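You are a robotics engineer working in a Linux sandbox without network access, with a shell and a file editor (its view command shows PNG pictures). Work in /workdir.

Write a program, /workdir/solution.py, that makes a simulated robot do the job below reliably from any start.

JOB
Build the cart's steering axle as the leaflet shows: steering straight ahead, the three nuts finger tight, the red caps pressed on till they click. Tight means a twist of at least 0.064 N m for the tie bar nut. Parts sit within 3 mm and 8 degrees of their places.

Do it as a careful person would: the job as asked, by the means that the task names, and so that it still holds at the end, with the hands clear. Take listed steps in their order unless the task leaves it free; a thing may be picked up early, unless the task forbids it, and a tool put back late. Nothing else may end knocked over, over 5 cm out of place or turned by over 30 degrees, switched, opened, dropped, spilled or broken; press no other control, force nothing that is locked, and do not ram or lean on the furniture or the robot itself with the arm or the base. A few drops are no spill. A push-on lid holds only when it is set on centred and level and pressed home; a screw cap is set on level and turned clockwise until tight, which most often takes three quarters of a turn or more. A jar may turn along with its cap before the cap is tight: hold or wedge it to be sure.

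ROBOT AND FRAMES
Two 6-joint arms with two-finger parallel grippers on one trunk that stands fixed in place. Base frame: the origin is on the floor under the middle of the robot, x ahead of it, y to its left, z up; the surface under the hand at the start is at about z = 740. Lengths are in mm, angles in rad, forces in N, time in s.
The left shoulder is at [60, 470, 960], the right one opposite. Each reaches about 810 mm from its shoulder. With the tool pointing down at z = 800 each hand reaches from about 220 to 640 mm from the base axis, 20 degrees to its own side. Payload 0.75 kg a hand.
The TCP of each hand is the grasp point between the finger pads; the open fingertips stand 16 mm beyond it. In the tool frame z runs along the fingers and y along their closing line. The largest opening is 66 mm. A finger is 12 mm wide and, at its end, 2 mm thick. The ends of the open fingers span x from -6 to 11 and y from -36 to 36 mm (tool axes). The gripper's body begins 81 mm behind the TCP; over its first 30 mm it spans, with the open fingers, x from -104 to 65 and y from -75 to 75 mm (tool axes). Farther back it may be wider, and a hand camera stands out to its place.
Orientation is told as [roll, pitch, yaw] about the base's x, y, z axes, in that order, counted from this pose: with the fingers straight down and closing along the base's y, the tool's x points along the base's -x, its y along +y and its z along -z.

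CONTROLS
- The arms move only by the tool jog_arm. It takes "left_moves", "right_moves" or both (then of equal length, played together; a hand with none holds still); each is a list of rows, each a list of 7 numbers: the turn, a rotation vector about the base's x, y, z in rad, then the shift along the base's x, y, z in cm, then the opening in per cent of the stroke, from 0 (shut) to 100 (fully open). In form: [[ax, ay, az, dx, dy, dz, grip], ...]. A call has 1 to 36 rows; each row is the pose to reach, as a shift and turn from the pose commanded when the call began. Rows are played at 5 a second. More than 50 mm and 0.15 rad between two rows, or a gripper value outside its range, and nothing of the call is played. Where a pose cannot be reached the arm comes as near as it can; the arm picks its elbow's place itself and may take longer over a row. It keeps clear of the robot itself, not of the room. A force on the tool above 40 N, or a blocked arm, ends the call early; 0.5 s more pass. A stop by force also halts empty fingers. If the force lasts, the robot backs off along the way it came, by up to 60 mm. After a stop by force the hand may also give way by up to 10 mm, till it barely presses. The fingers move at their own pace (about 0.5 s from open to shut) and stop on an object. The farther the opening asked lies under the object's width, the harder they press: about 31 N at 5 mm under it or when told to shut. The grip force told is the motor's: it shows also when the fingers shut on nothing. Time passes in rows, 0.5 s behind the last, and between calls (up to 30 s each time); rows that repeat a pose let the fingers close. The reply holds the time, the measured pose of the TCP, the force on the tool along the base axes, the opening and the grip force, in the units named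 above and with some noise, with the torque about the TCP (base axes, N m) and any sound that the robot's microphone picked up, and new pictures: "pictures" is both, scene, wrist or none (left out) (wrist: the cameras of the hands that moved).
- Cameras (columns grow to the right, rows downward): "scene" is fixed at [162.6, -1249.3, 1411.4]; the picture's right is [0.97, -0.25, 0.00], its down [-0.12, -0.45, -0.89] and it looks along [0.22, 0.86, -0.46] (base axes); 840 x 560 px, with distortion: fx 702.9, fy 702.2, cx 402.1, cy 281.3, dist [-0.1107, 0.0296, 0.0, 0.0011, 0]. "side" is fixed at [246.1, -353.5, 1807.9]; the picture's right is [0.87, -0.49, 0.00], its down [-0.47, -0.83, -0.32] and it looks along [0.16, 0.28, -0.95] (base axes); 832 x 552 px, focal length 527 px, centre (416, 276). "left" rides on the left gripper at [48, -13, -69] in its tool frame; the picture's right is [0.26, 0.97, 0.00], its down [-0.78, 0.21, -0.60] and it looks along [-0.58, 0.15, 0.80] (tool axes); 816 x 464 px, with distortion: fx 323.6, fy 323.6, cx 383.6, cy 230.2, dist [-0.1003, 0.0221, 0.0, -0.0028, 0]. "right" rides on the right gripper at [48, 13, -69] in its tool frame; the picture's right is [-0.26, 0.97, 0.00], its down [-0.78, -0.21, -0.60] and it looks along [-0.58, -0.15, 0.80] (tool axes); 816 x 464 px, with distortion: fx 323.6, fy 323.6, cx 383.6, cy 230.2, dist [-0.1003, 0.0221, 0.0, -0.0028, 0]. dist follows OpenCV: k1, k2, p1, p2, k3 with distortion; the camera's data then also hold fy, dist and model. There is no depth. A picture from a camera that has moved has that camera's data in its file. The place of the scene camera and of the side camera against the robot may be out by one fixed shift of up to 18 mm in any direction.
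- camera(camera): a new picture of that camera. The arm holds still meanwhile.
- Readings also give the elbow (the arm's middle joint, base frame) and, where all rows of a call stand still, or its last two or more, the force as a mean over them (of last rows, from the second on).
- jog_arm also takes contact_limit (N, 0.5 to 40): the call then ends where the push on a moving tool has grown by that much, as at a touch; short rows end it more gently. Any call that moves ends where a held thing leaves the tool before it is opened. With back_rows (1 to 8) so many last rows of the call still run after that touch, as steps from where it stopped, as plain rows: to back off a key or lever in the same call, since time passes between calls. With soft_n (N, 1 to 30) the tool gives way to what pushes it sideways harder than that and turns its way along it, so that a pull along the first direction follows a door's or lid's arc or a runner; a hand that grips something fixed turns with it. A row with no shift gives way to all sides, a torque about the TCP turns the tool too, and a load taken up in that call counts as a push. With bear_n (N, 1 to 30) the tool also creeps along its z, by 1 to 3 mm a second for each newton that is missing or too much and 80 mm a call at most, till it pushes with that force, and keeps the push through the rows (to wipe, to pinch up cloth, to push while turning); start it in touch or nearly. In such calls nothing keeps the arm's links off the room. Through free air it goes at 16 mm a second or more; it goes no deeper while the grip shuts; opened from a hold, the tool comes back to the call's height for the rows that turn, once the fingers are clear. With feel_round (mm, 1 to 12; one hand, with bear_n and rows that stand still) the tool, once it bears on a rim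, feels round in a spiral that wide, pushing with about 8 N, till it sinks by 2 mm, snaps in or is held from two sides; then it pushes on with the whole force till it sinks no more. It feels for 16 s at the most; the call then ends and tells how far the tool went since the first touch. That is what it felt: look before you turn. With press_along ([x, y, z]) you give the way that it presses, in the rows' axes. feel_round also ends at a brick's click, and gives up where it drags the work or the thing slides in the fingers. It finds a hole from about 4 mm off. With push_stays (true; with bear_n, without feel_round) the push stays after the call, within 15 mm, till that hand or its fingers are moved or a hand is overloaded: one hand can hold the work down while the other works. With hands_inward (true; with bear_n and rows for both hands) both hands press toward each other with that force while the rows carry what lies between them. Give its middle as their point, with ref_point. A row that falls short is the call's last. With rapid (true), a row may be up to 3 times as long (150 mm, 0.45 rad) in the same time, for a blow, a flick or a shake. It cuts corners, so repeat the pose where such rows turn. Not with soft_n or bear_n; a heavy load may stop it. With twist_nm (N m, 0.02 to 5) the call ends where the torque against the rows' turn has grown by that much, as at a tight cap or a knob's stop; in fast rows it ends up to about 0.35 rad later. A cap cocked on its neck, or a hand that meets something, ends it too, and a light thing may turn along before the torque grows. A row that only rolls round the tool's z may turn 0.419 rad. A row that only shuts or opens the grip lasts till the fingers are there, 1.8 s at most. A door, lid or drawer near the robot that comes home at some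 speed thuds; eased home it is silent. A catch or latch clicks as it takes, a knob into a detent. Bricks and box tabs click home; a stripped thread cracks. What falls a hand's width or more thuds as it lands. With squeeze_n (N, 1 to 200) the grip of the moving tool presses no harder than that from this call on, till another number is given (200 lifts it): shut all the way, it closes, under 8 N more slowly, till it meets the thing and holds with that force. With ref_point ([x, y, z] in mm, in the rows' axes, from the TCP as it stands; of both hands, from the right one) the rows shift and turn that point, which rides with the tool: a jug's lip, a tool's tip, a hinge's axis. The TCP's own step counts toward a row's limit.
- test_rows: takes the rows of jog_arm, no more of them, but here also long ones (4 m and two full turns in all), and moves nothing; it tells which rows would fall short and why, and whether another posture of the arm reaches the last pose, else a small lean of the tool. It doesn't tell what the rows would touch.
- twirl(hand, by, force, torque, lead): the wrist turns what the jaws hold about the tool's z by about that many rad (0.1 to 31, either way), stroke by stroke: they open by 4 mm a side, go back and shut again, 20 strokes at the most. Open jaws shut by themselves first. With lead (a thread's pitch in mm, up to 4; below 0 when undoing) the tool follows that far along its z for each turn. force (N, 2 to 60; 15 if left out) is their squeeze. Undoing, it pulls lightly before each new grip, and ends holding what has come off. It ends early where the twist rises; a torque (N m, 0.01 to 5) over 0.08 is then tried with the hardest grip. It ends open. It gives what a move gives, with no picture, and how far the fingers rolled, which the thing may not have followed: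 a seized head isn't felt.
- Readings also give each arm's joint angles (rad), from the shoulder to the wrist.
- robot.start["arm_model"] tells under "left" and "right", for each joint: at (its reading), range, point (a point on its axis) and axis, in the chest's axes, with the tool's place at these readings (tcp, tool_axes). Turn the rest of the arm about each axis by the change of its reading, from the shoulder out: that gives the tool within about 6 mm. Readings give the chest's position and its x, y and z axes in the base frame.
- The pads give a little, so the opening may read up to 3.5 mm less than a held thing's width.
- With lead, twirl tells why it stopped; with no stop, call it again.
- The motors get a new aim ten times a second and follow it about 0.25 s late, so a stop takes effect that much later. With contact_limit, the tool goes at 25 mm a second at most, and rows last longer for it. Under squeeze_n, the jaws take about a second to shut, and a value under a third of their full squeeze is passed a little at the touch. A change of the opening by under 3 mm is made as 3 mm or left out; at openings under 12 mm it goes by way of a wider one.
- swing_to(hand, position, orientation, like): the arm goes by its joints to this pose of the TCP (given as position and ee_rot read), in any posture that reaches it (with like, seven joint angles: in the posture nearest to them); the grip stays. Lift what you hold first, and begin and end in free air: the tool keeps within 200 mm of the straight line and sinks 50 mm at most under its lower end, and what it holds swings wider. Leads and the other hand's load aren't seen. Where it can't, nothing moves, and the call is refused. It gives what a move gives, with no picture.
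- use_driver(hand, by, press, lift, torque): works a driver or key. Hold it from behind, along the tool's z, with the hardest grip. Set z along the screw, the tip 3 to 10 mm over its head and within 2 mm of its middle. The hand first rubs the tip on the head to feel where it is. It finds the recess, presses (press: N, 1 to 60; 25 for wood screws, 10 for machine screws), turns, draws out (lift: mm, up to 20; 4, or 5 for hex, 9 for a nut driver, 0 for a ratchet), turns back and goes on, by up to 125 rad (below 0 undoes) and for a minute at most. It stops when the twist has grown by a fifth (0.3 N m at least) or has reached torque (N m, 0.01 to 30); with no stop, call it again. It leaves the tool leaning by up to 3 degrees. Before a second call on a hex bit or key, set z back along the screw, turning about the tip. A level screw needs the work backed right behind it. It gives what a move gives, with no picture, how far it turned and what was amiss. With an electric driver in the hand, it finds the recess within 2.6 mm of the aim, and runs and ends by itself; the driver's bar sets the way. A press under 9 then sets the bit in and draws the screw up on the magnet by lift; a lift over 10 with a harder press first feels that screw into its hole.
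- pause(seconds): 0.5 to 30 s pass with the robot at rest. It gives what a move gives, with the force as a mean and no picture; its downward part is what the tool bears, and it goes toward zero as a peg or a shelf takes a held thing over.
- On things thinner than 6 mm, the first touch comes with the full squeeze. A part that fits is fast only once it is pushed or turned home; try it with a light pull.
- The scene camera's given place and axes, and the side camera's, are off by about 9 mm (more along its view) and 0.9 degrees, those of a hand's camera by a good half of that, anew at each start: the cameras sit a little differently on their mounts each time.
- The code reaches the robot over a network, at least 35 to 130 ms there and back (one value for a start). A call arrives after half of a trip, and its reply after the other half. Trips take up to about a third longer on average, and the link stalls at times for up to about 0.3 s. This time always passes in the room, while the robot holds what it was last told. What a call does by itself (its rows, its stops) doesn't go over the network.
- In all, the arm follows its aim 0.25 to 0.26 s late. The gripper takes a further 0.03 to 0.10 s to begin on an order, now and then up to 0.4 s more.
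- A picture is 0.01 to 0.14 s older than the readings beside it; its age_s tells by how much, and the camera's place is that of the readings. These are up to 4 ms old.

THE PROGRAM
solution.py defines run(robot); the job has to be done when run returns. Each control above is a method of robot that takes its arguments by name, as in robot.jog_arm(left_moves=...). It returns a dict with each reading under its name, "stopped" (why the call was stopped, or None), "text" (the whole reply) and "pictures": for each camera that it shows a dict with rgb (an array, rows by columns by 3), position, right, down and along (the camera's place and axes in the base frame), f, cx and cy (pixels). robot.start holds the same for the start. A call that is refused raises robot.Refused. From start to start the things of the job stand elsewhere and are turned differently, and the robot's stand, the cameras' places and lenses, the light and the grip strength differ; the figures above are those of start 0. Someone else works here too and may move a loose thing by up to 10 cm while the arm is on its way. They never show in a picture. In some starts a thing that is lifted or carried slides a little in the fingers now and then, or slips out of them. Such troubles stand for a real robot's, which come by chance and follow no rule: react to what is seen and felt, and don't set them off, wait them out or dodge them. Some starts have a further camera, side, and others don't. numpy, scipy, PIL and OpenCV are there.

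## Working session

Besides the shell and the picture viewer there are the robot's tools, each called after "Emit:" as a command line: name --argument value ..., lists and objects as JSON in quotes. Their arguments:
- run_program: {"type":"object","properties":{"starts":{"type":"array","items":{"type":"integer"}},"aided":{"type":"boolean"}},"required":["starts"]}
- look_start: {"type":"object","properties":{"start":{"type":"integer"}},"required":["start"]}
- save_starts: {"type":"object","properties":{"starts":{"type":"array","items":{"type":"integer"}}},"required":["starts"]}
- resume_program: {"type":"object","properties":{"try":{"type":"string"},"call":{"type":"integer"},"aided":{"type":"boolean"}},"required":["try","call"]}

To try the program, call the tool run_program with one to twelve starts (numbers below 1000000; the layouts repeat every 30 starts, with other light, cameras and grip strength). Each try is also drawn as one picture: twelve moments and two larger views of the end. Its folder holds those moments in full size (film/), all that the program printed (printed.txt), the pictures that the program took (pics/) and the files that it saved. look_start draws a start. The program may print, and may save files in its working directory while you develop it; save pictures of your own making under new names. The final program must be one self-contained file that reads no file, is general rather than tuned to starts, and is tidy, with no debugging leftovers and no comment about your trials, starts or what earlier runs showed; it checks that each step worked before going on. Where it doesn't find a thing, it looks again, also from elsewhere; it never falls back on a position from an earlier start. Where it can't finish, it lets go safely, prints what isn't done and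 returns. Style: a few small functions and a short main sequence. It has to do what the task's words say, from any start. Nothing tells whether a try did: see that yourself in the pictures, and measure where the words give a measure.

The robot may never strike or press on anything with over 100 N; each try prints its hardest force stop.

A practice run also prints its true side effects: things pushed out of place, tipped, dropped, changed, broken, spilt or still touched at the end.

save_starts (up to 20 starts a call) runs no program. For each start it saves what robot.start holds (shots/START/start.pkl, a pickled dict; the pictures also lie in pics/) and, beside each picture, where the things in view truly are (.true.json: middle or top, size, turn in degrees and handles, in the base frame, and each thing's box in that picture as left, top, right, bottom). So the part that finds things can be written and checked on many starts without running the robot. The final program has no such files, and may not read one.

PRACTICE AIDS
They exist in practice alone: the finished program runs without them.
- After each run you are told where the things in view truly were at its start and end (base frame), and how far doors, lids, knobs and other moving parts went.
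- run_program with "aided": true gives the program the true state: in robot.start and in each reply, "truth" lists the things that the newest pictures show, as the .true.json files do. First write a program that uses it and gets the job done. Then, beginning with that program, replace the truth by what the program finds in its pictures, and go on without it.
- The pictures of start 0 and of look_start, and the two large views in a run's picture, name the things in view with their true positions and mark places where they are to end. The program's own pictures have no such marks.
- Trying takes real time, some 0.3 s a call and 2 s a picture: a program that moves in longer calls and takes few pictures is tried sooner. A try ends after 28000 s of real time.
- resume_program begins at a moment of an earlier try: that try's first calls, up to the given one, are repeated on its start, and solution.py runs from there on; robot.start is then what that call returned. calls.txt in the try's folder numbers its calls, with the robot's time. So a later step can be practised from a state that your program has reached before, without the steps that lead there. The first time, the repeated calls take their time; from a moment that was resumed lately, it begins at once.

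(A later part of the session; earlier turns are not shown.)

```bash
cd /workdir; cat src/a_* src/b_* src/c_*
```

```text
"""Builds the cart's steering axle as its leaflet shows, with two arms and their hand cameras.

All places are in the jig's frame: the origin lies on the board under the middle kingpin, x points
away from the robot, y to its left and z up. Lengths are in mm and angles in rad.
"""
import contextlib
import functools
import itertools

import cv2
import numpy as np
from scipy import ndimage
from scipy.spatial import ConvexHull
from scipy.spatial.transform import Rotation

X, Y, Z = np.eye(3)
DOWN = np.diag([-1.0, 1.0, -1.0])
norm = np.linalg.norm


# ---------------------------------------------------------------- poses and solids

def unit(v):
    return v / np.maximum(norm(v, axis=-1, keepdims=True), 1e-12)


def turn(vector):
    vector = np.asarray(vector, float)
    return cv2.Rodrigues(vector)[0] if vector.ndim == 1 else Rotation.from_rotvec(vector).as_matrix()


def turn_of(rotation):
    return Rotation.from_matrix(rotation[:3, :3]).as_rotvec()


def pose(place=(0, 0, 0), rotation=np.eye(3)):
    T = np.zeros(np.broadcast_shapes(np.shape(place)[:-1], rotation.shape[:-2]) + (4, 4))
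    T[..., :3, :3], T[..., :3, 3], T[..., 3, 3] = rotation, place, 1
    return T


def nudge(six):
    """The pose made of a shift and a rotation vector."""
    return pose(six[:3], turn(six[3:]))


def inverse(T):
    return pose(-T[:3, :3].T @ T[:3, 3], T[:3, :3].T)


def carry(T, points):
    return np.asarray(points, float) @ np.swapaxes(T[..., :3, :3], -1, -2) + (T[:3, 3] if T.ndim == 2 else T[..., None, :3, 3])


def shifted(T, by):
    return pose(T[..., :3, 3] + by, T[..., :3, :3])


def wrap(angle):
    return (angle + np.pi) % (2 * np.pi) - np.pi


def yaw_of(T):
    return np.arctan2(T[1, 0] - T[0, 1], T[0, 0] + T[1, 1])


def angle_between(a, b):
    return np.arccos(np.clip(unit(a) @ unit(b), -1, 1))


def righting(axis):
    """The smallest rotation that takes this axis to the vertical."""
    return turn(unit(np.cross(axis, Z) + 1e-9 * X) * angle_between(axis, Z))


class Solid:
    """A convex solid of one colour, with sample points along its edges."""

    def __init__(self, colour, corners, step=2.5):
        hull = ConvexHull(corners)
        self.colour, self.corners = colour, hull.points[hull.vertices]
        self.planes = np.unique(hull.equations.round(5), axis=0)
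        self.middle = (self.corners.min(0) + self.corners.max(0)) / 2
        self.radius = norm(self.corners - self.middle, axis=1).max()
        rows = []
        for face, corner in itertools.product(range(len(hull.simplices)), range(3)):
            other = hull.neighbors[face, corner]
            first, second = hull.equations[face, :3], hull.equations[other, :3]
            if other > face and first @ second < 0.9999:
                a, b = hull.points[np.delete(hull.simplices[face], corner)]
                count = max(1, round(norm(b - a) / step))
                rows += [[a + (b - a) * (i + 0.5) / count, unit(b - a), first, second] for i in range(count)]
        self.samples = np.array(rows).transpose(1, 0, 2)

    def surface(self, cell):
        """Patches of the faces, about a cell wide: their middles, and their normals times their areas."""
        hull, random = ConvexHull(self.corners), np.random.default_rng(0)
        a, b, c = hull.points[hull.simplices].transpose(1, 0, 2)
        areas = norm(np.cross(b - a, c - a), axis=1) / 2
        faces = random.choice(len(areas), 20000, p=areas / areas.sum())
        points = (hull.points[hull.simplices[faces]] * random.dirichlet(np.ones(3), len(faces))[..., None]).sum(1)
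        normals = hull.equations[faces, :3]
        keys = np.c_[np.floor((points - self.middle) / cell), (1.3 * normals).round()]
        groups = np.unique(keys, axis=0, return_inverse=True)[1].ravel()
        sums = np.array([np.bincount(groups, column) for column in np.c_[points, normals, np.ones(len(faces))].T]).T
        sums = sums[sums[:, 6] > 0.15 * np.median(sums[:, 6])]
        return sums[:, :3] / sums[:, 6:], sums[:, 3:6] * areas.sum() / len(faces)

    def outline(self, eye):
        """Points and tangents of the silhouette as seen from the eye."""
        points, tangents, first, second = self.samples
        a, b = ((eye - points) * first).sum(1), ((eye - points) * second).sum(1)
        edge = a * b < 0
        sign = np.sign((np.cross(points - eye, tangents) * (first + second)).sum(1))
        return points[edge], (tangents * sign[:, None])[edge]

    def depth(self, eye, rays):
        """How far each ray goes till it meets the solid."""
        far = np.full(len(rays), np.inf)
        to = self.middle - eye
        along = rays @ to
        near = np.flatnonzero((to @ to - along ** 2 < self.radius ** 2) & (along > -self.radius))
        if len(near):
            slope = rays[near] @ self.planes[:, :3].T + 1e-12
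            t = -(self.planes[:, :3] @ eye + self.planes[:, 3]) / slope
            enter, leave = np.where(slope < 0, t, 0).max(1), np.where(slope > 0, t, np.inf).min(1)
            far[near] = np.where(enter < leave, enter, np.inf)
        return far


def thinned(points, cell):
    return points[np.unique((points / cell).round(), axis=0, return_index=True)[1]]


def circle(x, y, radius, sides=32):
    angles = np.arange(sides) * 2 * np.pi / sides
    return np.c_[x + radius * np.cos(angles), y + radius * np.sin(angles)]


def rounded(x0, x1, y0, y1, radius):
    return np.vstack([circle(x, y, radius, 16) for x in (x0 + radius, x1 - radius) for y in (y0 + radius, y1 - radius)])


def plate(colour, z0, z1, *outlines, step=2.5):
    points = np.vstack(outlines)
    return Solid(colour, np.vstack([np.c_[points, np.full(len(points), z)] for z in (z0, z1)]), step)


def box(colour, x0, x1, y0, y1, z0, z1, step=2.5):
    return plate(colour, z0, z1, list(itertools.product((x0, x1), (y0, y1))), step=step)


def lathe(colour, profile, x=0, y=0, place=np.eye(4), sides=32):
    """A turned solid from its (radius, height) profile."""
    rings = [np.c_[circle(x, y, radius, sides), np.full(sides, z)] for radius, z in profile]
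    return Solid(colour, carry(place, np.vstack(rings)), 1.5)


def cast(eye, rays, scene):
    """For each ray the distance to the first solid of the scene, and that solid's colour."""
    far, colour = np.full(len(rays), np.inf), np.full(len(rays), '', 'U8')
    for solids, T in scene:
        own_eye, own_rays = (eye - T[:3, 3]) @ T[:3, :3], rays @ T[:3, :3]
        for solid in solids:
            depth = solid.depth(own_eye, own_rays)
            colour[depth < far] = solid.colour
            far = np.minimum(far, depth)
    return far, colour

# ---------------------------------------------------------------- what things look like

WOODS = {'board', 'table', 'block'}
WOOD_COLOURS = {'board': np.array([200.0, 168.0, 108.0]), 'table': np.array([165.0, 122.0, 72.0])}

# For finding edges: signals of the linear channels that fall at a thing's outline, and the backgrounds where they do.
SIGNALS = {
    'black': (lambda r, g, b: -25 * r ** 0.55, WOODS | {'stand'}),
    'board': (lambda r, g, b: 35 * g ** 0.62, {'table'}),
    'block': (lambda r, g, b: -18 * g ** 0.62, {'board'}),
    'white': (lambda r, g, b: 45 * (b + 0.02) / (r + 0.04), WOODS | {'mirror', 'rim', 'stand'}),
    'red': (lambda r, g, b: 30 * (0.8 * r - 1.3 * g), WOODS | {'black', 'mirror', 'white', 'hand'}),
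    'orange': (lambda r, g, b: 30 * (0.8 * r - 1.2 * g), WOODS | {'black', 'mirror', 'hand'}),
    'blue': (lambda r, g, b: 30 * (b - 0.7 * r), WOODS | {'black', 'brass', 'mirror', 'hand'}),
    'brass': (lambda r, g, b: -60 * (b + 0.01) / (g + 0.02), WOODS | {'black', 'blue', 'white', 'hand'}),
}

# For finding things: margins that are over 0 on a colour, and over 1 where it is plain.
TESTS = {
    'black': lambda r, g, b: np.minimum(((62 + 6 * (b - 0.8 * r)).clip(62, 120) - r) / 15, (1.6 * r + 20 - b) / 6),
    'white': lambda r, g, b: np.minimum((b - 0.655 * r) / (0.05 * r + 1), np.minimum(r - 62, 1.15 * r - b) / 12),
    'rim': lambda r, g, b: TESTS['white'](r, g, b),
    'red': lambda r, g, b: np.minimum((0.68 * r - 14 - g) / 6, (0.18 * r + 1 - g + b) / (0.04 * r + 1)),
    'orange': lambda r, g, b: np.minimum((0.6 * r - 6 - g) / 8, (g - b - 0.2 * r) / (0.04 * r + 1)),
    'blue': lambda r, g, b: np.minimum(b - 1.05 * r - 12, b - g - 10) / 6,
    'brass': lambda r, g, b: np.minimum((0.5 * g - 2 - b) / (0.05 * g + 1), (g - 0.56 * r) / 4),
    'wood': lambda r, g, b: np.minimum((0.655 * r - b) / (0.05 * r + 1), (r - 45) / 15),
}

WOOD_HUES = {'white': (1, 0.84, 0.56), 'rim': (1, 0.84, 0.56), 'brass': (1, 0.84, 0.51), 'red': (1, 0.8, 0.5), 'orange': (1, 0.8, 0.5)}
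LOOKALIKES = {'white': ['rim'], 'rim': ['white'], 'brass': ['rim', 'white', 'black', 'block', 'stand'], 'orange': ['block', 'stand']}

TABLE_TOP, BEAM_TOP, PIN_TOP = -12.0, 24.7, 74.7
BOARD_X, BOARD_Y = (-134.4, 184.0), (-419.0, 419.0)
PINS, LEVER, PLATE, STUD_TOP, HUB_TOP = (-140.0, 0.0, 140.0), 80.0, 4.0, 30.3, 32.0
PEGS, BAR_REST = [(-43.4, y, 9.0) for y in (-232, -284, -336)], (153.0, 0.0, 14.0)


def both(function):
    return [solid for side in (-1, 1) for solid in function(side)]


def beam():
    section = rounded(-12.5, 12.5, 0, BEAM_TOP, 2)
    tube = Solid('black', [(x, y, z) for x, z in section for y in (-165, 165)])
    tabs = [plate('black', 0, 2.3, rounded(-45, 45, y - 14, y + 14, 4)) for y in (-85, 85)]
    pins = [lathe('mirror', [(6, BEAM_TOP), (6, PIN_TOP - 1.5), (4.6, PIN_TOP - 0.3)], 0, y) for y in PINS]
    return [tube] + tabs + pins + [lathe('white', [(4.8, PIN_TOP - 0.3), (4.8, PIN_TOP)], 0, y) for y in PINS]


def blocks(side):
    return [box('block', -23, 23, side * 165.5, side * 175.5, 0, 17.4),
            *both(lambda end: [box('block', end * 13, end * 23, side * 110.5, side * 165.5, 0, 17.4)]),
            box('stand', 132, 173, side * 94, side * 106, 0, 14), box('stand', 44, 65, side * 315, side * 326, 0, 11)]


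def finger(side):
    """A finger in the tool's frame at no opening: its tip exactly, the rest generously."""
    def frustum(colour, *faces):
        return Solid(colour, [(x, side * y, z) for xs, ys, z in faces for x in xs for y in ys], 1.0)
    bulge = [(x, side * y, z) for x, z in circle(8, -42, 19, 12) for y in (5, 30)]
    return [frustum('black', ((-1.6, 8.4), (0, 1.7), 15.8), ((-15, 15.2), (3.6, 19), -22)),
            frustum('hand', ((-14, 16), (3, 19), -17), ((-28, 22), (7, 40), -81)), Solid('hand', bulge, 10)]


JIG = [box('table', -190, 480, -750, 750, -40, TABLE_TOP, 200), box('board', *BOARD_X, *BOARD_Y, TABLE_TOP, 0, 10),
       *beam(), *both(blocks), lathe('block', [(12.7, 0), (12.7, 21)], -95, -125),
       *[lathe('stand', [(6.5, 0), (6.5, 9)], x, y) for x, y, _ in PEGS]]
FINGERS = {side: finger(side) for side in (-1, 1)}
FINGER_SKIN = np.vstack([thinned(solid.samples[0], cell) for solid, cell in zip(FINGERS[1], (4, 10, 12))])
FINGERTIPS = np.array([(-1.6, 0, 15.8), (8.4, 0, 15.8)])
BODY_SKIN = np.mgrid[-104:65:7j, -75:75:7j, -81:-150:2j].reshape(3, -1).T


class Kind:
    """A kind of part. Its frame lies as it is fitted, with the origin at the lower mouth of its bore.

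    A grip is the point between the pads, the closing direction, the width and a cost.
    A round part looks the same after one of its so many turns, and an even one also upside down.
    A handle is a set of grips by which the part is moved without being lifted.
    """

    def __init__(self, name, colour, solids, grips, turns=1, even=False, rests=(0,), marks=None, handle=None):
        self.name, self.colour, self.solids, self.turns, self.even = name, colour, solids, turns, even
        self.grips, self.handle = grips, handle and Kind(name, colour, solids, handle, marks=[None])
        self.rests = [[tilt] for tilt in rests]
        self.slants = [0.4, 0.8, 1.2, 1.9, 2.3, 2.7] if turns > 1 else [0.1, 0.2, 0.35, 0.55]
        corners = np.vstack([solid.corners for solid in solids])
        self.middle, self.height = (corners.min(0) + corners.max(0)) / 2, corners[:, 2].max()
        self.radius = norm(corners - self.middle, axis=1).max()
        self.skin = thinned(np.vstack([solid.samples[0] for solid in solids]), 3.5 if self.radius < 100 else 6)
        self.marks = marks or [self.open_surface(solid) for solid in solids if solid.colour in TESTS]

    def open_surface(self, solid):
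        """The patches of one of its solids that no other hides."""
        points, areas = solid.surface(np.clip(self.radius / 4.5 if self.radius < 120 else 8, 2, 0.6 * solid.radius))
        hidden = [(points @ other.planes[:, :3].T + other.planes[:, 3] < 0.02).all(1) for other in self.solids if other is not solid]
        keep = ~np.any(hidden + [np.zeros(len(points), bool)], 0)
        return solid.colour, (points - 0.9 * unit(areas))[keep], areas[keep] * (3 if solid.colour == 'brass' else 1)


def faced_ring(radius, height):
    """A ring of which only the faces have a colour of their own."""
    return [lathe('rim', [(radius - 0.05, 0.1), (radius - 0.05, height - 0.1)]),
            *[lathe('white', [(radius, z), (radius, z + 0.1)]) for z in (0, height - 0.1)]]


def hub_and_stud():
    return [lathe('black', [(10.7, 0), (10.7, HUB_TOP)]),
            lathe('brass', [(4, PLATE), (4, STUD_TOP - 1.4), (2.6, STUD_TOP)], LEVER)]


def plate_grips(x, width):
    return [((x, 0, 1.5), side * Y, width, 100 / abs(x) - 1.4) for side in (-1, 1)]


def edge_grips(y, width):
    """Grips across the tie bar, which holds even if the closing line slants."""
    return [((0, y, 0.5), turn(Y * slant)[:, 0] * side, width, 4 * abs(slant)) for slant in np.arange(-6, 7) * 0.07 for side in (-1, 1)]


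def across(width, *heights):
    return [(Z * height, Y, width, 0.3 * rank) for rank, height in enumerate(heights)]


def hub_grips(weight):
    """Grips on a hub, the better the more they close along the line to where its weight lies."""
    return [(Z * height, (*closing, 0), 21.6, cost + abs(closing @ (weight[1], -weight[0])) / 10)
            for closing in circle(0, 0, 1, 24) for height, cost in ((17, 0), (25, 0.7))]


def knuckle(name, side):
    outward = pose(Z * 17, turn(-X * side * np.pi / 2))
    solids = [plate('black', 0, PLATE, circle(0, 0, 11), circle(LEVER, 0, 11)), *hub_and_stud(),
              lathe('black', [(9, 5), (9, 16.6)], place=outward), lathe('white', [(5.9, 16.6), (5.9, 66)], place=outward)]
    return Kind(name, 'black', solids, hub_grips((18, 14 * side)), handle=plate_grips(64, 22) + plate_grips(52, 22))


def yoke():
    waist = [(x, side * y) for x, y in ((-40, 16), (-12, 23), (20, 23)) for side in (-1, 1)]
    solids = [plate('black', 0, PLATE, outline) for outline in (rounded(-94, -10, -16, 16, 12.5), [*waist, *rounded(50, 92, -15.3, 15.3, 12)])]
    return Kind('yoke', 'black', solids + hub_and_stud(), hub_grips((4, 0)), handle=plate_grips(-70, 32) + plate_grips(-50, 32))


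def tie_bar():
    outlines = [rounded(-10.6, 10.6, -20, 151.2, 4), [*circle(0, -141, 10.6), (-10.6, 20), (10.6, 20)],
                [(side * x, end * y) for x, y in ((17.8, 2), (17, 6.5), (10.6, 30)) for side in (-1, 1) for end in (-1, 1)]]
    grips, ends = edge_grips(0, 34.5) + [(0 * Z, side * X, 34.5, 1) for side in (-1, 1)], edge_grips(-128, 21) + edge_grips(128, 21)
    return Kind('tie bar', 'black', [plate('black', 0, PLATE, outline) for outline in outlines], grips, handle=ends)


def leaflet():
    slope = pose(Z * TABLE_TOP, turn(-Y * 1.08))
    paper = [(x, y, 0) for x in (4, 30, 70) for y in (-200, 200)] + [(4, y, 0) for y in range(-180, 181, 30)]
    around = [(-7, y, TABLE_TOP) for y in range(-200, 201, 40)] + [(x, y, TABLE_TOP) for x in (0, 8) for y in (-212, 212)]
    marks = [('white', carry(slope, paper), np.tile(slope[:3, 2], (len(paper), 1))), ('wood', np.array(around), np.tile(Z, (len(around), 1)))]
    sheet = carry(slope, box('paper', 0, 290, -206, 206, -3, 0, 100).corners)
    return Kind('leaflet', 'white', [Solid('paper', np.vstack([sheet, sheet * (1, 1, 0) + (20, 0, TABLE_TOP)]), 50)], [], marks=marks)


COLLAR = Kind('thrust collar', 'white', faced_ring(12.3, 8), across(24.6, 5, 7), 24, True, (0, np.pi / 2))
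WASHER = Kind('washer', 'white', faced_ring(10.1, 2), across(20, 1, 0), 24, True)
SPACER = Kind('spacer', 'blue', [lathe('blue', [(7.8, 0), (7.8, 10)])], across(15.6, 5.5, 7.5), 24, True, (0, np.pi / 2))
CAP = Kind('red cap', 'red', [lathe('red', [(11, 0), (11, 11.5), (9, 14)])], across(22, 7, 9), 24, rests=(0, np.pi / 2, np.pi))
NUT = Kind('nut', 'brass', [lathe('brass', [(7.4, 0), (7.4, 5.5)], sides=6), lathe('brass', [(6.2, 5), (6.2, 7.5), (5.5, 8)])],
           [((-2.6, 0, 4.3), Y, 13, 0), ((0, 2.6, 4), X, 14.6, 3)], 6, rests=(0, np.pi / 2, np.pi))
DRAWBAR_PIN = Kind('drawbar pin', 'orange', [lathe('mirror', [(4, 0), (4, 30)]), lathe('orange', [(10, 30), (10, 42), (8.5, 44)])],
                   across(20, 36), 24, rests=(0, 1.37, np.pi))
BEAM = Kind('beam', 'black', JIG[1:], [], marks=[None])
YOKE, TIE_BAR, LEAFLET = yoke(), tie_bar(), leaflet()
RIGHT_KNUCKLE, LEFT_KNUCKLE = knuckle('right knuckle', -1), knuckle('left knuckle', 1)
LINKS = (RIGHT_KNUCKLE, YOKE, LEFT_KNUCKLE)

# ---------------------------------------------------------------- pictures

class View:
    """A hand camera's picture, with the camera's pose and the fingers that stand in it."""

    def __init__(self, picture, q, opening, mount):
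        self.rgb, self.q, self.opening, self.mount = picture['rgb'], q, opening, mount
        self.camera, self.tool, self.fingers, self.gain = None, None, [], None
        self.focal = np.array([picture['f'], picture.get('fy', picture['f'])])
        self.centre = np.array([picture['cx'], picture['cy']]) - 0.5
        self.dist = np.array(picture.get('dist', np.zeros(5)), float)
        self.signals, self.smooth = {}, cv2.GaussianBlur(self.rgb, (0, 0), 0.9)

    @property
    def eye(self):
        return self.camera[:3, 3]

    def flat(self, points, camera=None):
        """Undistorted picture coordinates of points."""
        seen = carry(inverse(self.camera if camera is None else camera), points)
        return seen[..., :2] / np.maximum(seen[..., 2:], 1.0)

    def distort(self, flat):
        k1, k2, p1, p2, k3 = self.dist
        x, y = flat[..., 0], flat[..., 1]
        r = np.minimum(x * x + y * y, 3.5)
        gain = 1 + r * (k1 + r * (k2 + r * k3))
        bent = np.stack([x * gain + 2 * p1 * x * y + p2 * (r + 2 * x * x),
                         y * gain + 2 * p2 * x * y + p1 * (r + 2 * y * y)], -1)
        return bent * self.focal + self.centre

    def pixels(self, points):
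        return self.distort(self.flat(points))

    def inside(self, pixels, margin=2):
        return ((pixels >= margin) & (pixels <= np.array(self.rgb.shape[1::-1]) - 1 - margin)).all(-1)

    def aims_near(self, place):
        return angle_between(place - self.eye, self.tool[:3, :3] @ (-0.25, 0, 0.96)) < 0.45

    def rays(self, flat):
        return unit(np.c_[flat, np.ones(len(flat))] @ self.camera[:3, :3].T)

    def signal(self, colour):
        """An image that falls at the outline of things of this colour."""
        if colour not in self.signals:
            linear = cv2.GaussianBlur((self.rgb * self.balance() / 200) ** 1.6, (0, 0), 0.7)
            self.signals[colour] = SIGNALS[colour][0](*linear.transpose(2, 0, 1)).astype('f4')
        return self.signals[colour]

    def colours(self, pixels):
        """The balanced red, green and blue at a grid of pixels."""
        return (self.sample(self.smooth, pixels) * self.balance()).transpose(2, 0, 1)

    def balance(self):
        """The gains that give the wood its usual colour."""
        if self.gain is None:
            flat = np.mgrid[-1.2:1.3:0.06, -0.7:0.7:0.05].reshape(2, -1).T
            flat = flat[self.inside(self.distort(flat))]
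            met = cast(self.eye, self.rays(flat), [(JIG[:2], np.eye(4))] + self.fingers)[1]
            wood = 'board' if (met == 'board').sum() > 60 else 'table'
            u, v = self.distort(flat[met == wood]).astype(int).T
            colours = self.rgb[v, u].astype('f4')
            lit = colours[colours[:, 1] >= np.median(colours[:, 1])] if len(colours) > 30 else [WOOD_COLOURS[wood]]
            self.gain = (WOOD_COLOURS[wood] / np.maximum(np.median(lit, 0), 20)).astype('f4')
        return self.gain

    def edges(self, solids, T, scene, reach):
        """Looks for a body's silhouette within so many pixels of where it is expected.

        Gives the visible silhouette points in the body's frame, their normals and the edges' places
        in undistorted coordinates, and whether an edge was found.
        """
        eye = carry(inverse(T), self.eye)
        outlines = [solid.outline(eye) for solid in solids]
        own, tangents = (np.vstack([outline[i] for outline in outlines]) for i in (0, 1))
        colours = np.repeat([solid.colour for solid in solids], [len(outline[0]) for outline in outlines])
        points, pixel = carry(T, own), 1 / self.focal[0]
        flat = self.flat(points)
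        along = unit(self.flat(carry(T, own + 0.1 * tangents)) - flat)
        normals = np.c_[-along[:, 1], along[:, 0]]
        keep = self.inside(self.distort(flat), 4) & np.isin(colours, list(SIGNALS)) & (norm(flat, axis=1) < 1.8)
        own, points, flat, along, normals, colours = (a[keep] for a in (own, points, flat, along, normals, colours))
        probes = np.vstack([flat + normals * pixel * d for d in (-0.3, 1.0, 3.0)])
        far, met = (a.reshape(3, -1) for a in cast(self.eye, self.rays(probes), scene + self.fingers))
        distance = norm(points - self.eye, axis=1)
        keep = (far[0] > distance - 4) & (met[0] == colours) & (far[1:] > distance - 12).all(0)
        keep &= np.array([{a, b} <= SIGNALS[c][1] for c, a, b in zip(colours, *met[1:])], bool)
        own, flat, along, normals, colours = (a[keep] for a in (own, flat, along, normals, colours))
        steps = np.arange(-reach - 1.5, reach + 1.6, 0.5)
        offset, found = np.zeros(len(own)), np.zeros(len(own), bool)
        for colour in set(colours):
            rows = np.flatnonzero(colours == colour)
            line = flat[rows, None] + normals[rows, None] * steps[:, None] * pixel
            profile = np.mean([self.sample(self.signal(colour), self.distort(line + along[rows, None] * d * pixel))
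                               for d in (-1, 0, 1)], 0)
            offset[rows], found[rows] = steepest_fall(profile, steps, reach)
        return own, normals, flat + normals * offset[:, None] * pixel, found

    @staticmethod
    def sample(image, pixels):
        u, v = pixels.astype('f4').transpose(2, 0, 1)
        return cv2.remap(image, u, v, cv2.INTER_LINEAR, borderMode=cv2.BORDER_REPLICATE)

    def misses(self, edges, T, camera=None):
        """How many pixels the found edges lie from the body's outline at this pose."""
        own, normals, places, found = edges
        return ((self.flat(carry(T, own), camera) - places) * normals).sum(1)[found] * self.focal[0]


def steepest_fall(profiles, steps, reach):
    """Where each profile falls most steeply, with a liking for the middle, and whether that is an edge."""
    fall, at = profiles[:, :-4] - profiles[:, 4:], steps[2:-2]
    rows = np.arange(len(fall))
    peaks = (fall[:, 1:-1] >= fall[:, :-2]) & (fall[:, 1:-1] > fall[:, 2:])
    best = 1 + (fall[:, 1:-1] * peaks / (1 + (at[1:-1] / reach) ** 2)).argmax(1)
    a, b, c = (fall[rows, best + i] for i in (-1, 0, 1))
    fine = np.clip(0.5 * (a - c) / np.minimum(a - 2 * b + c, -1e-6), -1, 1)
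    return at[best] + 0.5 * fine, peaks[rows, best - 1] & (b > 1)


def solve(misses, start, mean, spread, scale, rounds=3):
    """Robust least squares on pixel misses, with a Gaussian prior. Gives the values and their covariance."""
    values, steps = np.array(start, float), np.diag(np.minimum(spread, 1.0) * 0.01)
    base = misses(values)
    slope = np.array([(misses(values + step) - base) / step.sum() for step in steps]).reshape(len(values), -1).T
    for _ in range(rounds):
        miss = base + slope @ (values - start)
        weight = 1 / (1 + (miss / scale) ** 2) ** 2 / max(scale, 1.0) ** 2 / 2
        covariance = np.linalg.inv(slope.T @ (slope * weight[:, None]) + np.diag(spread ** -2.0))
        values = values - covariance @ (slope.T @ (weight * miss) + (values - mean) / spread ** 2)
    return values, covariance
```

```bash
cd /workdir; cat src/d_* src/e_*
```

```text
# ---------------------------------------------------------------- the arms

UPPER_ARM, FOREARM, HAND = 305.94, 300.0, 200.0
LOWEST = np.array([-2.9, -1.2, 0.45, -1.9, 0.35, -2.9])
HIGHEST = np.array([2.9, 1.39, 2.7, 1.9, 2.1, 2.9])
FRICTION = np.array([1.5, 12.0, 5.5, 2.0, 2.5, 1.5]) / 1000
SAG = np.array([0, 12.0, 5.0, 0, 5.0, 0]) / 1000
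STROKE = 66.0


def forward(q):
    """The tool's pose from the shoulder at one set of joint angles, or at many."""
    waist, lift, bend, twist, pitch, roll = q.T[..., None]
    upper = turn(Z * waist) @ turn(Y * lift)
    forearm = upper @ turn(Y * bend)
    tool = forearm @ turn(Z * twist) @ turn(Y * pitch) @ turn(Z * roll)
    return pose(upper[..., 2] * UPPER_ARM + forearm[..., 2] * FOREARM + tool[..., 2] * HAND, tool)


def backward(T):
    """The joint angles for one tool pose from the shoulder, or for many."""
    x, y, z = np.moveaxis(T[..., :3, 3] - HAND * T[..., :3, 2], -1, 0)
    waist = np.arctan2(y, x)
    bend = np.arccos(np.clip((x * x + y * y + z * z - UPPER_ARM ** 2 - FOREARM ** 2) / (2 * UPPER_ARM * FOREARM), -1, 0.93))
    lift = np.arctan2(np.hypot(x, y), z) - np.arctan2(FOREARM * np.sin(bend), UPPER_ARM + FOREARM * np.cos(bend))
    forearm = Rotation.from_euler('ZY', np.stack([waist, lift + bend], -1).reshape(-1, 2)).as_matrix()
    M = np.swapaxes(forearm, -1, -2).reshape(T[..., :3, :3].shape) @ T[..., :3, :3]
    return np.stack([waist, lift, bend, np.arctan2(M[..., 1, 2], M[..., 0, 2]), np.arccos(np.clip(M[..., 2, 2], -1, 1)),
                     np.arctan2(M[..., 2, 1], -M[..., 2, 0])], -1)


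def gap(T, goal):
    """The shift and the turn from a pose to a goal."""
    return np.r_[goal[:3, 3] - T[:3, 3], turn_of(goal[:3, :3] @ T[:3, :3].T)]


def hand_points(width):
    """Points on the outside of a hand that is this far open, in the tool's frame."""
    return np.vstack([BODY_SKIN] + [(FINGER_SKIN + Y * width / 2) * (1, side, 1) for side in FINGERS])


class Arm:
    """An arm with its camera. Its errors are the shoulder's place and the offsets of joints, fingers and camera."""

    def __init__(self, robot, hand):
        self.robot, self.hand, self.side = robot, hand, 1 if hand == 'left' else -1
        self.mounted = np.add(robot.start['chest position'], robot.start['arm_model'][hand]['point'][1])
        self.errors = np.r_[self.mounted - (430, 0, 752), np.zeros(15)]
        self.width, self.slack, self.lead, self.parked = STROKE, np.zeros(6), -SAG, False
        self.load, self.held, self.clicked = None, None, False
        self.read(robot.start)
        self.mount = self.look().mount
        self.anchor()

    def read(self, reply):
        self.reply, self.opening = reply, reply[self.hand + '_opening']
        self.clicked |= any(sound in str(reply.get('heard')) for sound in ('snap', 'click'))
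        rotation = Rotation.from_euler('xyz', reply[self.hand + '_ee_rot']).as_matrix() @ DOWN
        self.told = pose(reply[self.hand + '_position'], rotation)
        self.q = backward(shifted(self.told, -self.mounted))

    def anchor(self):
        """Commands the pose in which the arm stands as a whole, so that the rows that follow count from it exactly."""
        self.command = self.q + self.lead + FRICTION * self.slack
        T = shifted(forward(self.command), self.mounted)
        orientation = Rotation.from_matrix(T[:3, :3] @ DOWN).as_euler('xyz')
        with contextlib.suppress(self.robot.Refused):
            self.read(self.robot.swing_to(hand=self.hand, position=T[:3, 3].tolist(), orientation=orientation.tolist(),
                                          like=self.reply[self.hand + '_joint angles']))

    @property
    def shoulder(self):
        return self.errors[:3]

    @property
    def push(self):
        """The upward force on the tool."""
        return self.reply[self.hand + '_force'][2]

    @property
    def carried(self):
        return self.tool() @ self.held

    def holds(self, width):
        return width - 4 < self.opening < width + 3

    def tool(self, q=None, errors=None):
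        """The tool's true pose."""
        errors = self.errors if errors is None else errors
        return shifted(forward((self.q if q is None else q) + errors[3:9]), errors[:3]) @ pose(errors[9:12])

    def joints(self, T):
        """The readings at which the tool truly has this pose."""
        return backward(pose(-self.shoulder) @ T @ pose(-self.errors[9:12])) - self.errors[3:9]

    def reaches(self, T):
        q = self.joints(T)
        return ((q > LOWEST) & (q < HIGHEST)).all(-1)

    def slope(self, held):
        """How a held frame shifts and turns with each joint."""
        now = self.tool() @ held
        return np.array([gap(now, self.tool(self.q + step) @ held) for step in np.eye(6) * 1e-4]).T * 1e4

    def camera(self, view, errors=None):
        errors = self.errors if errors is None else errors
        return self.tool(view.q, errors) @ view.mount @ nudge(errors[12:])

    def place_view(self, view):
        view.camera, view.tool = self.camera(view), self.tool(view.q)
        view.fingers = [(FINGERS[side], view.tool @ pose(Y * side * view.opening / 2)) for side in FINGERS]

    def hand_points(self, width=None):
        """Points on the outside of the hand and of what it holds, in the tool's frame."""
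        points = hand_points(self.width if width is None else width)
        return points if self.load is None else np.vstack([points, carry(self.held, self.load.kind.skin)])

    def look(self):
        """The picture of the last reply, or else a new one."""
        if self.hand not in self.reply['pictures']:
            self.play([self.command], pictures='wrist')
        picture = self.reply['pictures'][self.hand]
        axes = Rotation.from_matrix(np.array([picture['right'], picture['down'], picture['along']]).T).as_matrix()
        view = View(picture, self.q, self.opening, inverse(self.told) @ pose(picture['position'], axes))
        self.place_view(view)
        return view

    def play(self, commands, **options):
        """Plays joint commands as rows."""
        start = forward(self.command)
        return self.send([gap(start, forward(command)) for command in commands], commands[-1], **options)

    def roll(self, by, shift=0 * Z, step=0.4, **options):
        """Rolls the hand round its own axis, while it creeps by a shift."""
        start, shares = forward(self.command), np.linspace(0, 1, int(max(abs(by) / step, norm(shift) / 1.8)) + 2)[1:]
        end, self.slack[5] = shifted(start @ pose(rotation=turn(Z * by)), shift), np.sign(by)
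        return self.send(np.outer(shares, np.r_[shift, by * start[:3, 2]]), backward(end), **options)

    def send(self, steps, command, **options):
        """Plays shifts and turns that end at a joint command. Tells whether nothing stopped them."""
        rows = [[*step[3:], *step[:3] / 10, 100 * self.width / STROKE] for step in steps]
        self.read(self.robot.jog_arm(**{self.hand + '_moves': np.array(rows).tolist()}, **options))
        self.command, self.parked = command, False
        whole = not self.reply['stopped'] and not any('out of reach' in key for key in self.reply)
        if not whole:
            self.anchor()
        return whole

    def follow(self, path, picture=False, touch=False):
        """Moves through joint readings. The commands lead by the friction, and by the sag as it was last seen in free air."""
        commands, last = [self.command], self.q
        for q in path:
            self.slack, last = np.clip(self.slack + (q - last) / 0.001, -1, 1), q
            command = q + self.lead + FRICTION * self.slack
            poses = forward(np.linspace(commands[-1], command, 7))
            steps = 6 * np.array([gap(a, b) for a, b in zip(poses, poses[1:])])
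            count = int(max(norm(steps[:, :3], axis=1).max() / 45, norm(steps[:, 3:], axis=1).max() / 0.135)) + 1
            commands += list(np.linspace(commands[-1], command, count + 1)[1:])
        commands = commands[1:]
        while len(commands) > 22:
            if not self.play(commands[:22]):
                return False
            commands = commands[22:]
        whole = self.play(commands + commands[-1:], **({'pictures': 'wrist'} if picture else {}))
        if not touch:
            self.lead = self.command - self.q - FRICTION * self.slack
        return whole

    def line(self, start, goal, step):
        """Joint readings along a straight line."""
        way = gap(start, goal)
        shares = np.linspace(0, 1, int(max(norm(way[:3]) / step, norm(way[3:]) / 0.1)) + 2)[1:]
        return [self.joints(pose(start[:3, 3] + way[:3] * s, turn(way[3:] * s) @ start[:3, :3])) for s in shares]

    def slide(self, goal, step=10.0, **options):
        return self.follow(self.line(self.tool(), goal, step), **options)

    def trim(self, goal, held=np.eye(4), tolerance=0.6, tries=3, touch=False):
        """Brings a held frame over its goal by small moves, mostly of the wrist, which has little friction."""
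        weights, costs = np.diag([10, 10, 2, 60, 60, 200.0]), np.diag([40, 400, 400, 40, 40, 40.0])
        for _ in range(tries):
            miss = gap(self.tool() @ held, goal)
            if norm(miss[:2]) < tolerance and abs(miss[2]) < 1.5 and abs(miss[5]) < tolerance / 60:
                break
            slope = weights @ self.slope(held)
            step = np.linalg.solve(slope.T @ slope + costs ** 2, slope.T @ weights @ miss)
            self.follow([self.q + 0.85 * step], touch=touch)

    def bear(self, force):
        """Bears straight down on what the hand touches."""
        self.play([self.command] * 12, bear_n=force, press_along=[0, 0, -1])

    def rise(self, height, **options):
        return self.slide(shifted(self.tool(), Z * height), **options)

    def grip(self, width, **options):
        self.width = float(np.clip(width, 0, STROKE))
        self.play([self.command] * 4, **options)

# ---------------------------------------------------------------- finding the jig and the arms' errors

ERROR_SPREAD = np.array([30, 30, 10] + [0.06] + [0.04] * 5 + [0.6] * 3 + [5] * 3 + [0.008] * 3)


def find_beam(view):
    """Where the beam's dark shape lies in a picture: how well it matches, and its pose."""
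    cell, half = 3.0, 110
    ground = (np.mgrid[-half:half + 1, -half:half + 1] * cell).reshape(2, -1).T
    points = np.c_[ground, np.full(len(ground), 12.0)]
    pixels = view.pixels(points)
    seen = view.inside(pixels) & np.isinf(cast(view.eye, unit(points - view.eye), view.fingers)[0])
    dark = TESTS['black'](*view.colours(pixels.reshape(2 * half + 1, -1, 2))) > 0
    image, best = ((dark - 0.1) * seen.reshape(dark.shape)).astype('f4'), (0, None)
    for yaw in np.arange(-0.3, 0.31, 0.04):
        ahead, y = ((np.mgrid[-66:67, -70:71] * cell).transpose(1, 2, 0) @ turn(Z * yaw)[:2, :2]).transpose(2, 0, 1)
        x, y = abs(ahead), abs(y)
        tube, tabs = (x < 13) & (y < 165), (x > 15) & (x < 50) & (abs(y - 85) < 16)
        around = (x < 60) & (y < 195) & ((x > 25) | (y > 180)) & ((x > 54) | (abs(y - 85) > 26))
        bar = (abs(ahead - 152) < 25) & (y < 150)
        shape = (tube + 2.0 * tabs - 0.5 * around + 0.4 * bar).astype('f4')
        scores = cv2.filter2D(image, -1, shape, borderType=cv2.BORDER_CONSTANT) / shape.clip(0).sum()
        if scores.max() > best[0]:
            best = scores.max(), pose((*ground[scores.argmax()], 0), turn(Z * yaw))
    return best


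def fit_errors(arm, views, prior, reaches):
    """Fits the arm's errors to the edges of the jig and of its own fingers. Gives the share that fits in each view."""
    for reach in reaches:
        found = []
        for view in views:
            arm.place_view(view)
            scene = [(JIG, np.eye(4))]
            view_reach = reach if view is views[-1] or reach < 4 else 4
            found.append((view.edges(JIG, np.eye(4), scene, view_reach),
                          [view.edges(solids[:1], T, scene, 1.5 * view_reach) for solids, T in view.fingers]))

        def misses(errors):
            parts = []
            for view, (jig, tips) in zip(views, found):
                camera, tool = arm.camera(view, errors), arm.tool(view.q, errors)
                parts.append(view.misses(jig, np.eye(4), camera))
                parts += [0.4 * view.misses(tip, tool @ pose(Y * side * view.opening / 2), camera) for side, tip in zip(FINGERS, tips)]
            return np.concatenate(parts)
        arm.errors = solve(misses, arm.errors, prior, ERROR_SPREAD, max(reach / 3, 0.6), 5)[0]
    for view in views:
        arm.place_view(view)
    return np.array([(abs(view.misses(jig, np.eye(4))) < 1.2).sum() / max(len(jig[0]), 50) for view, (jig, _) in zip(views, found)])
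```

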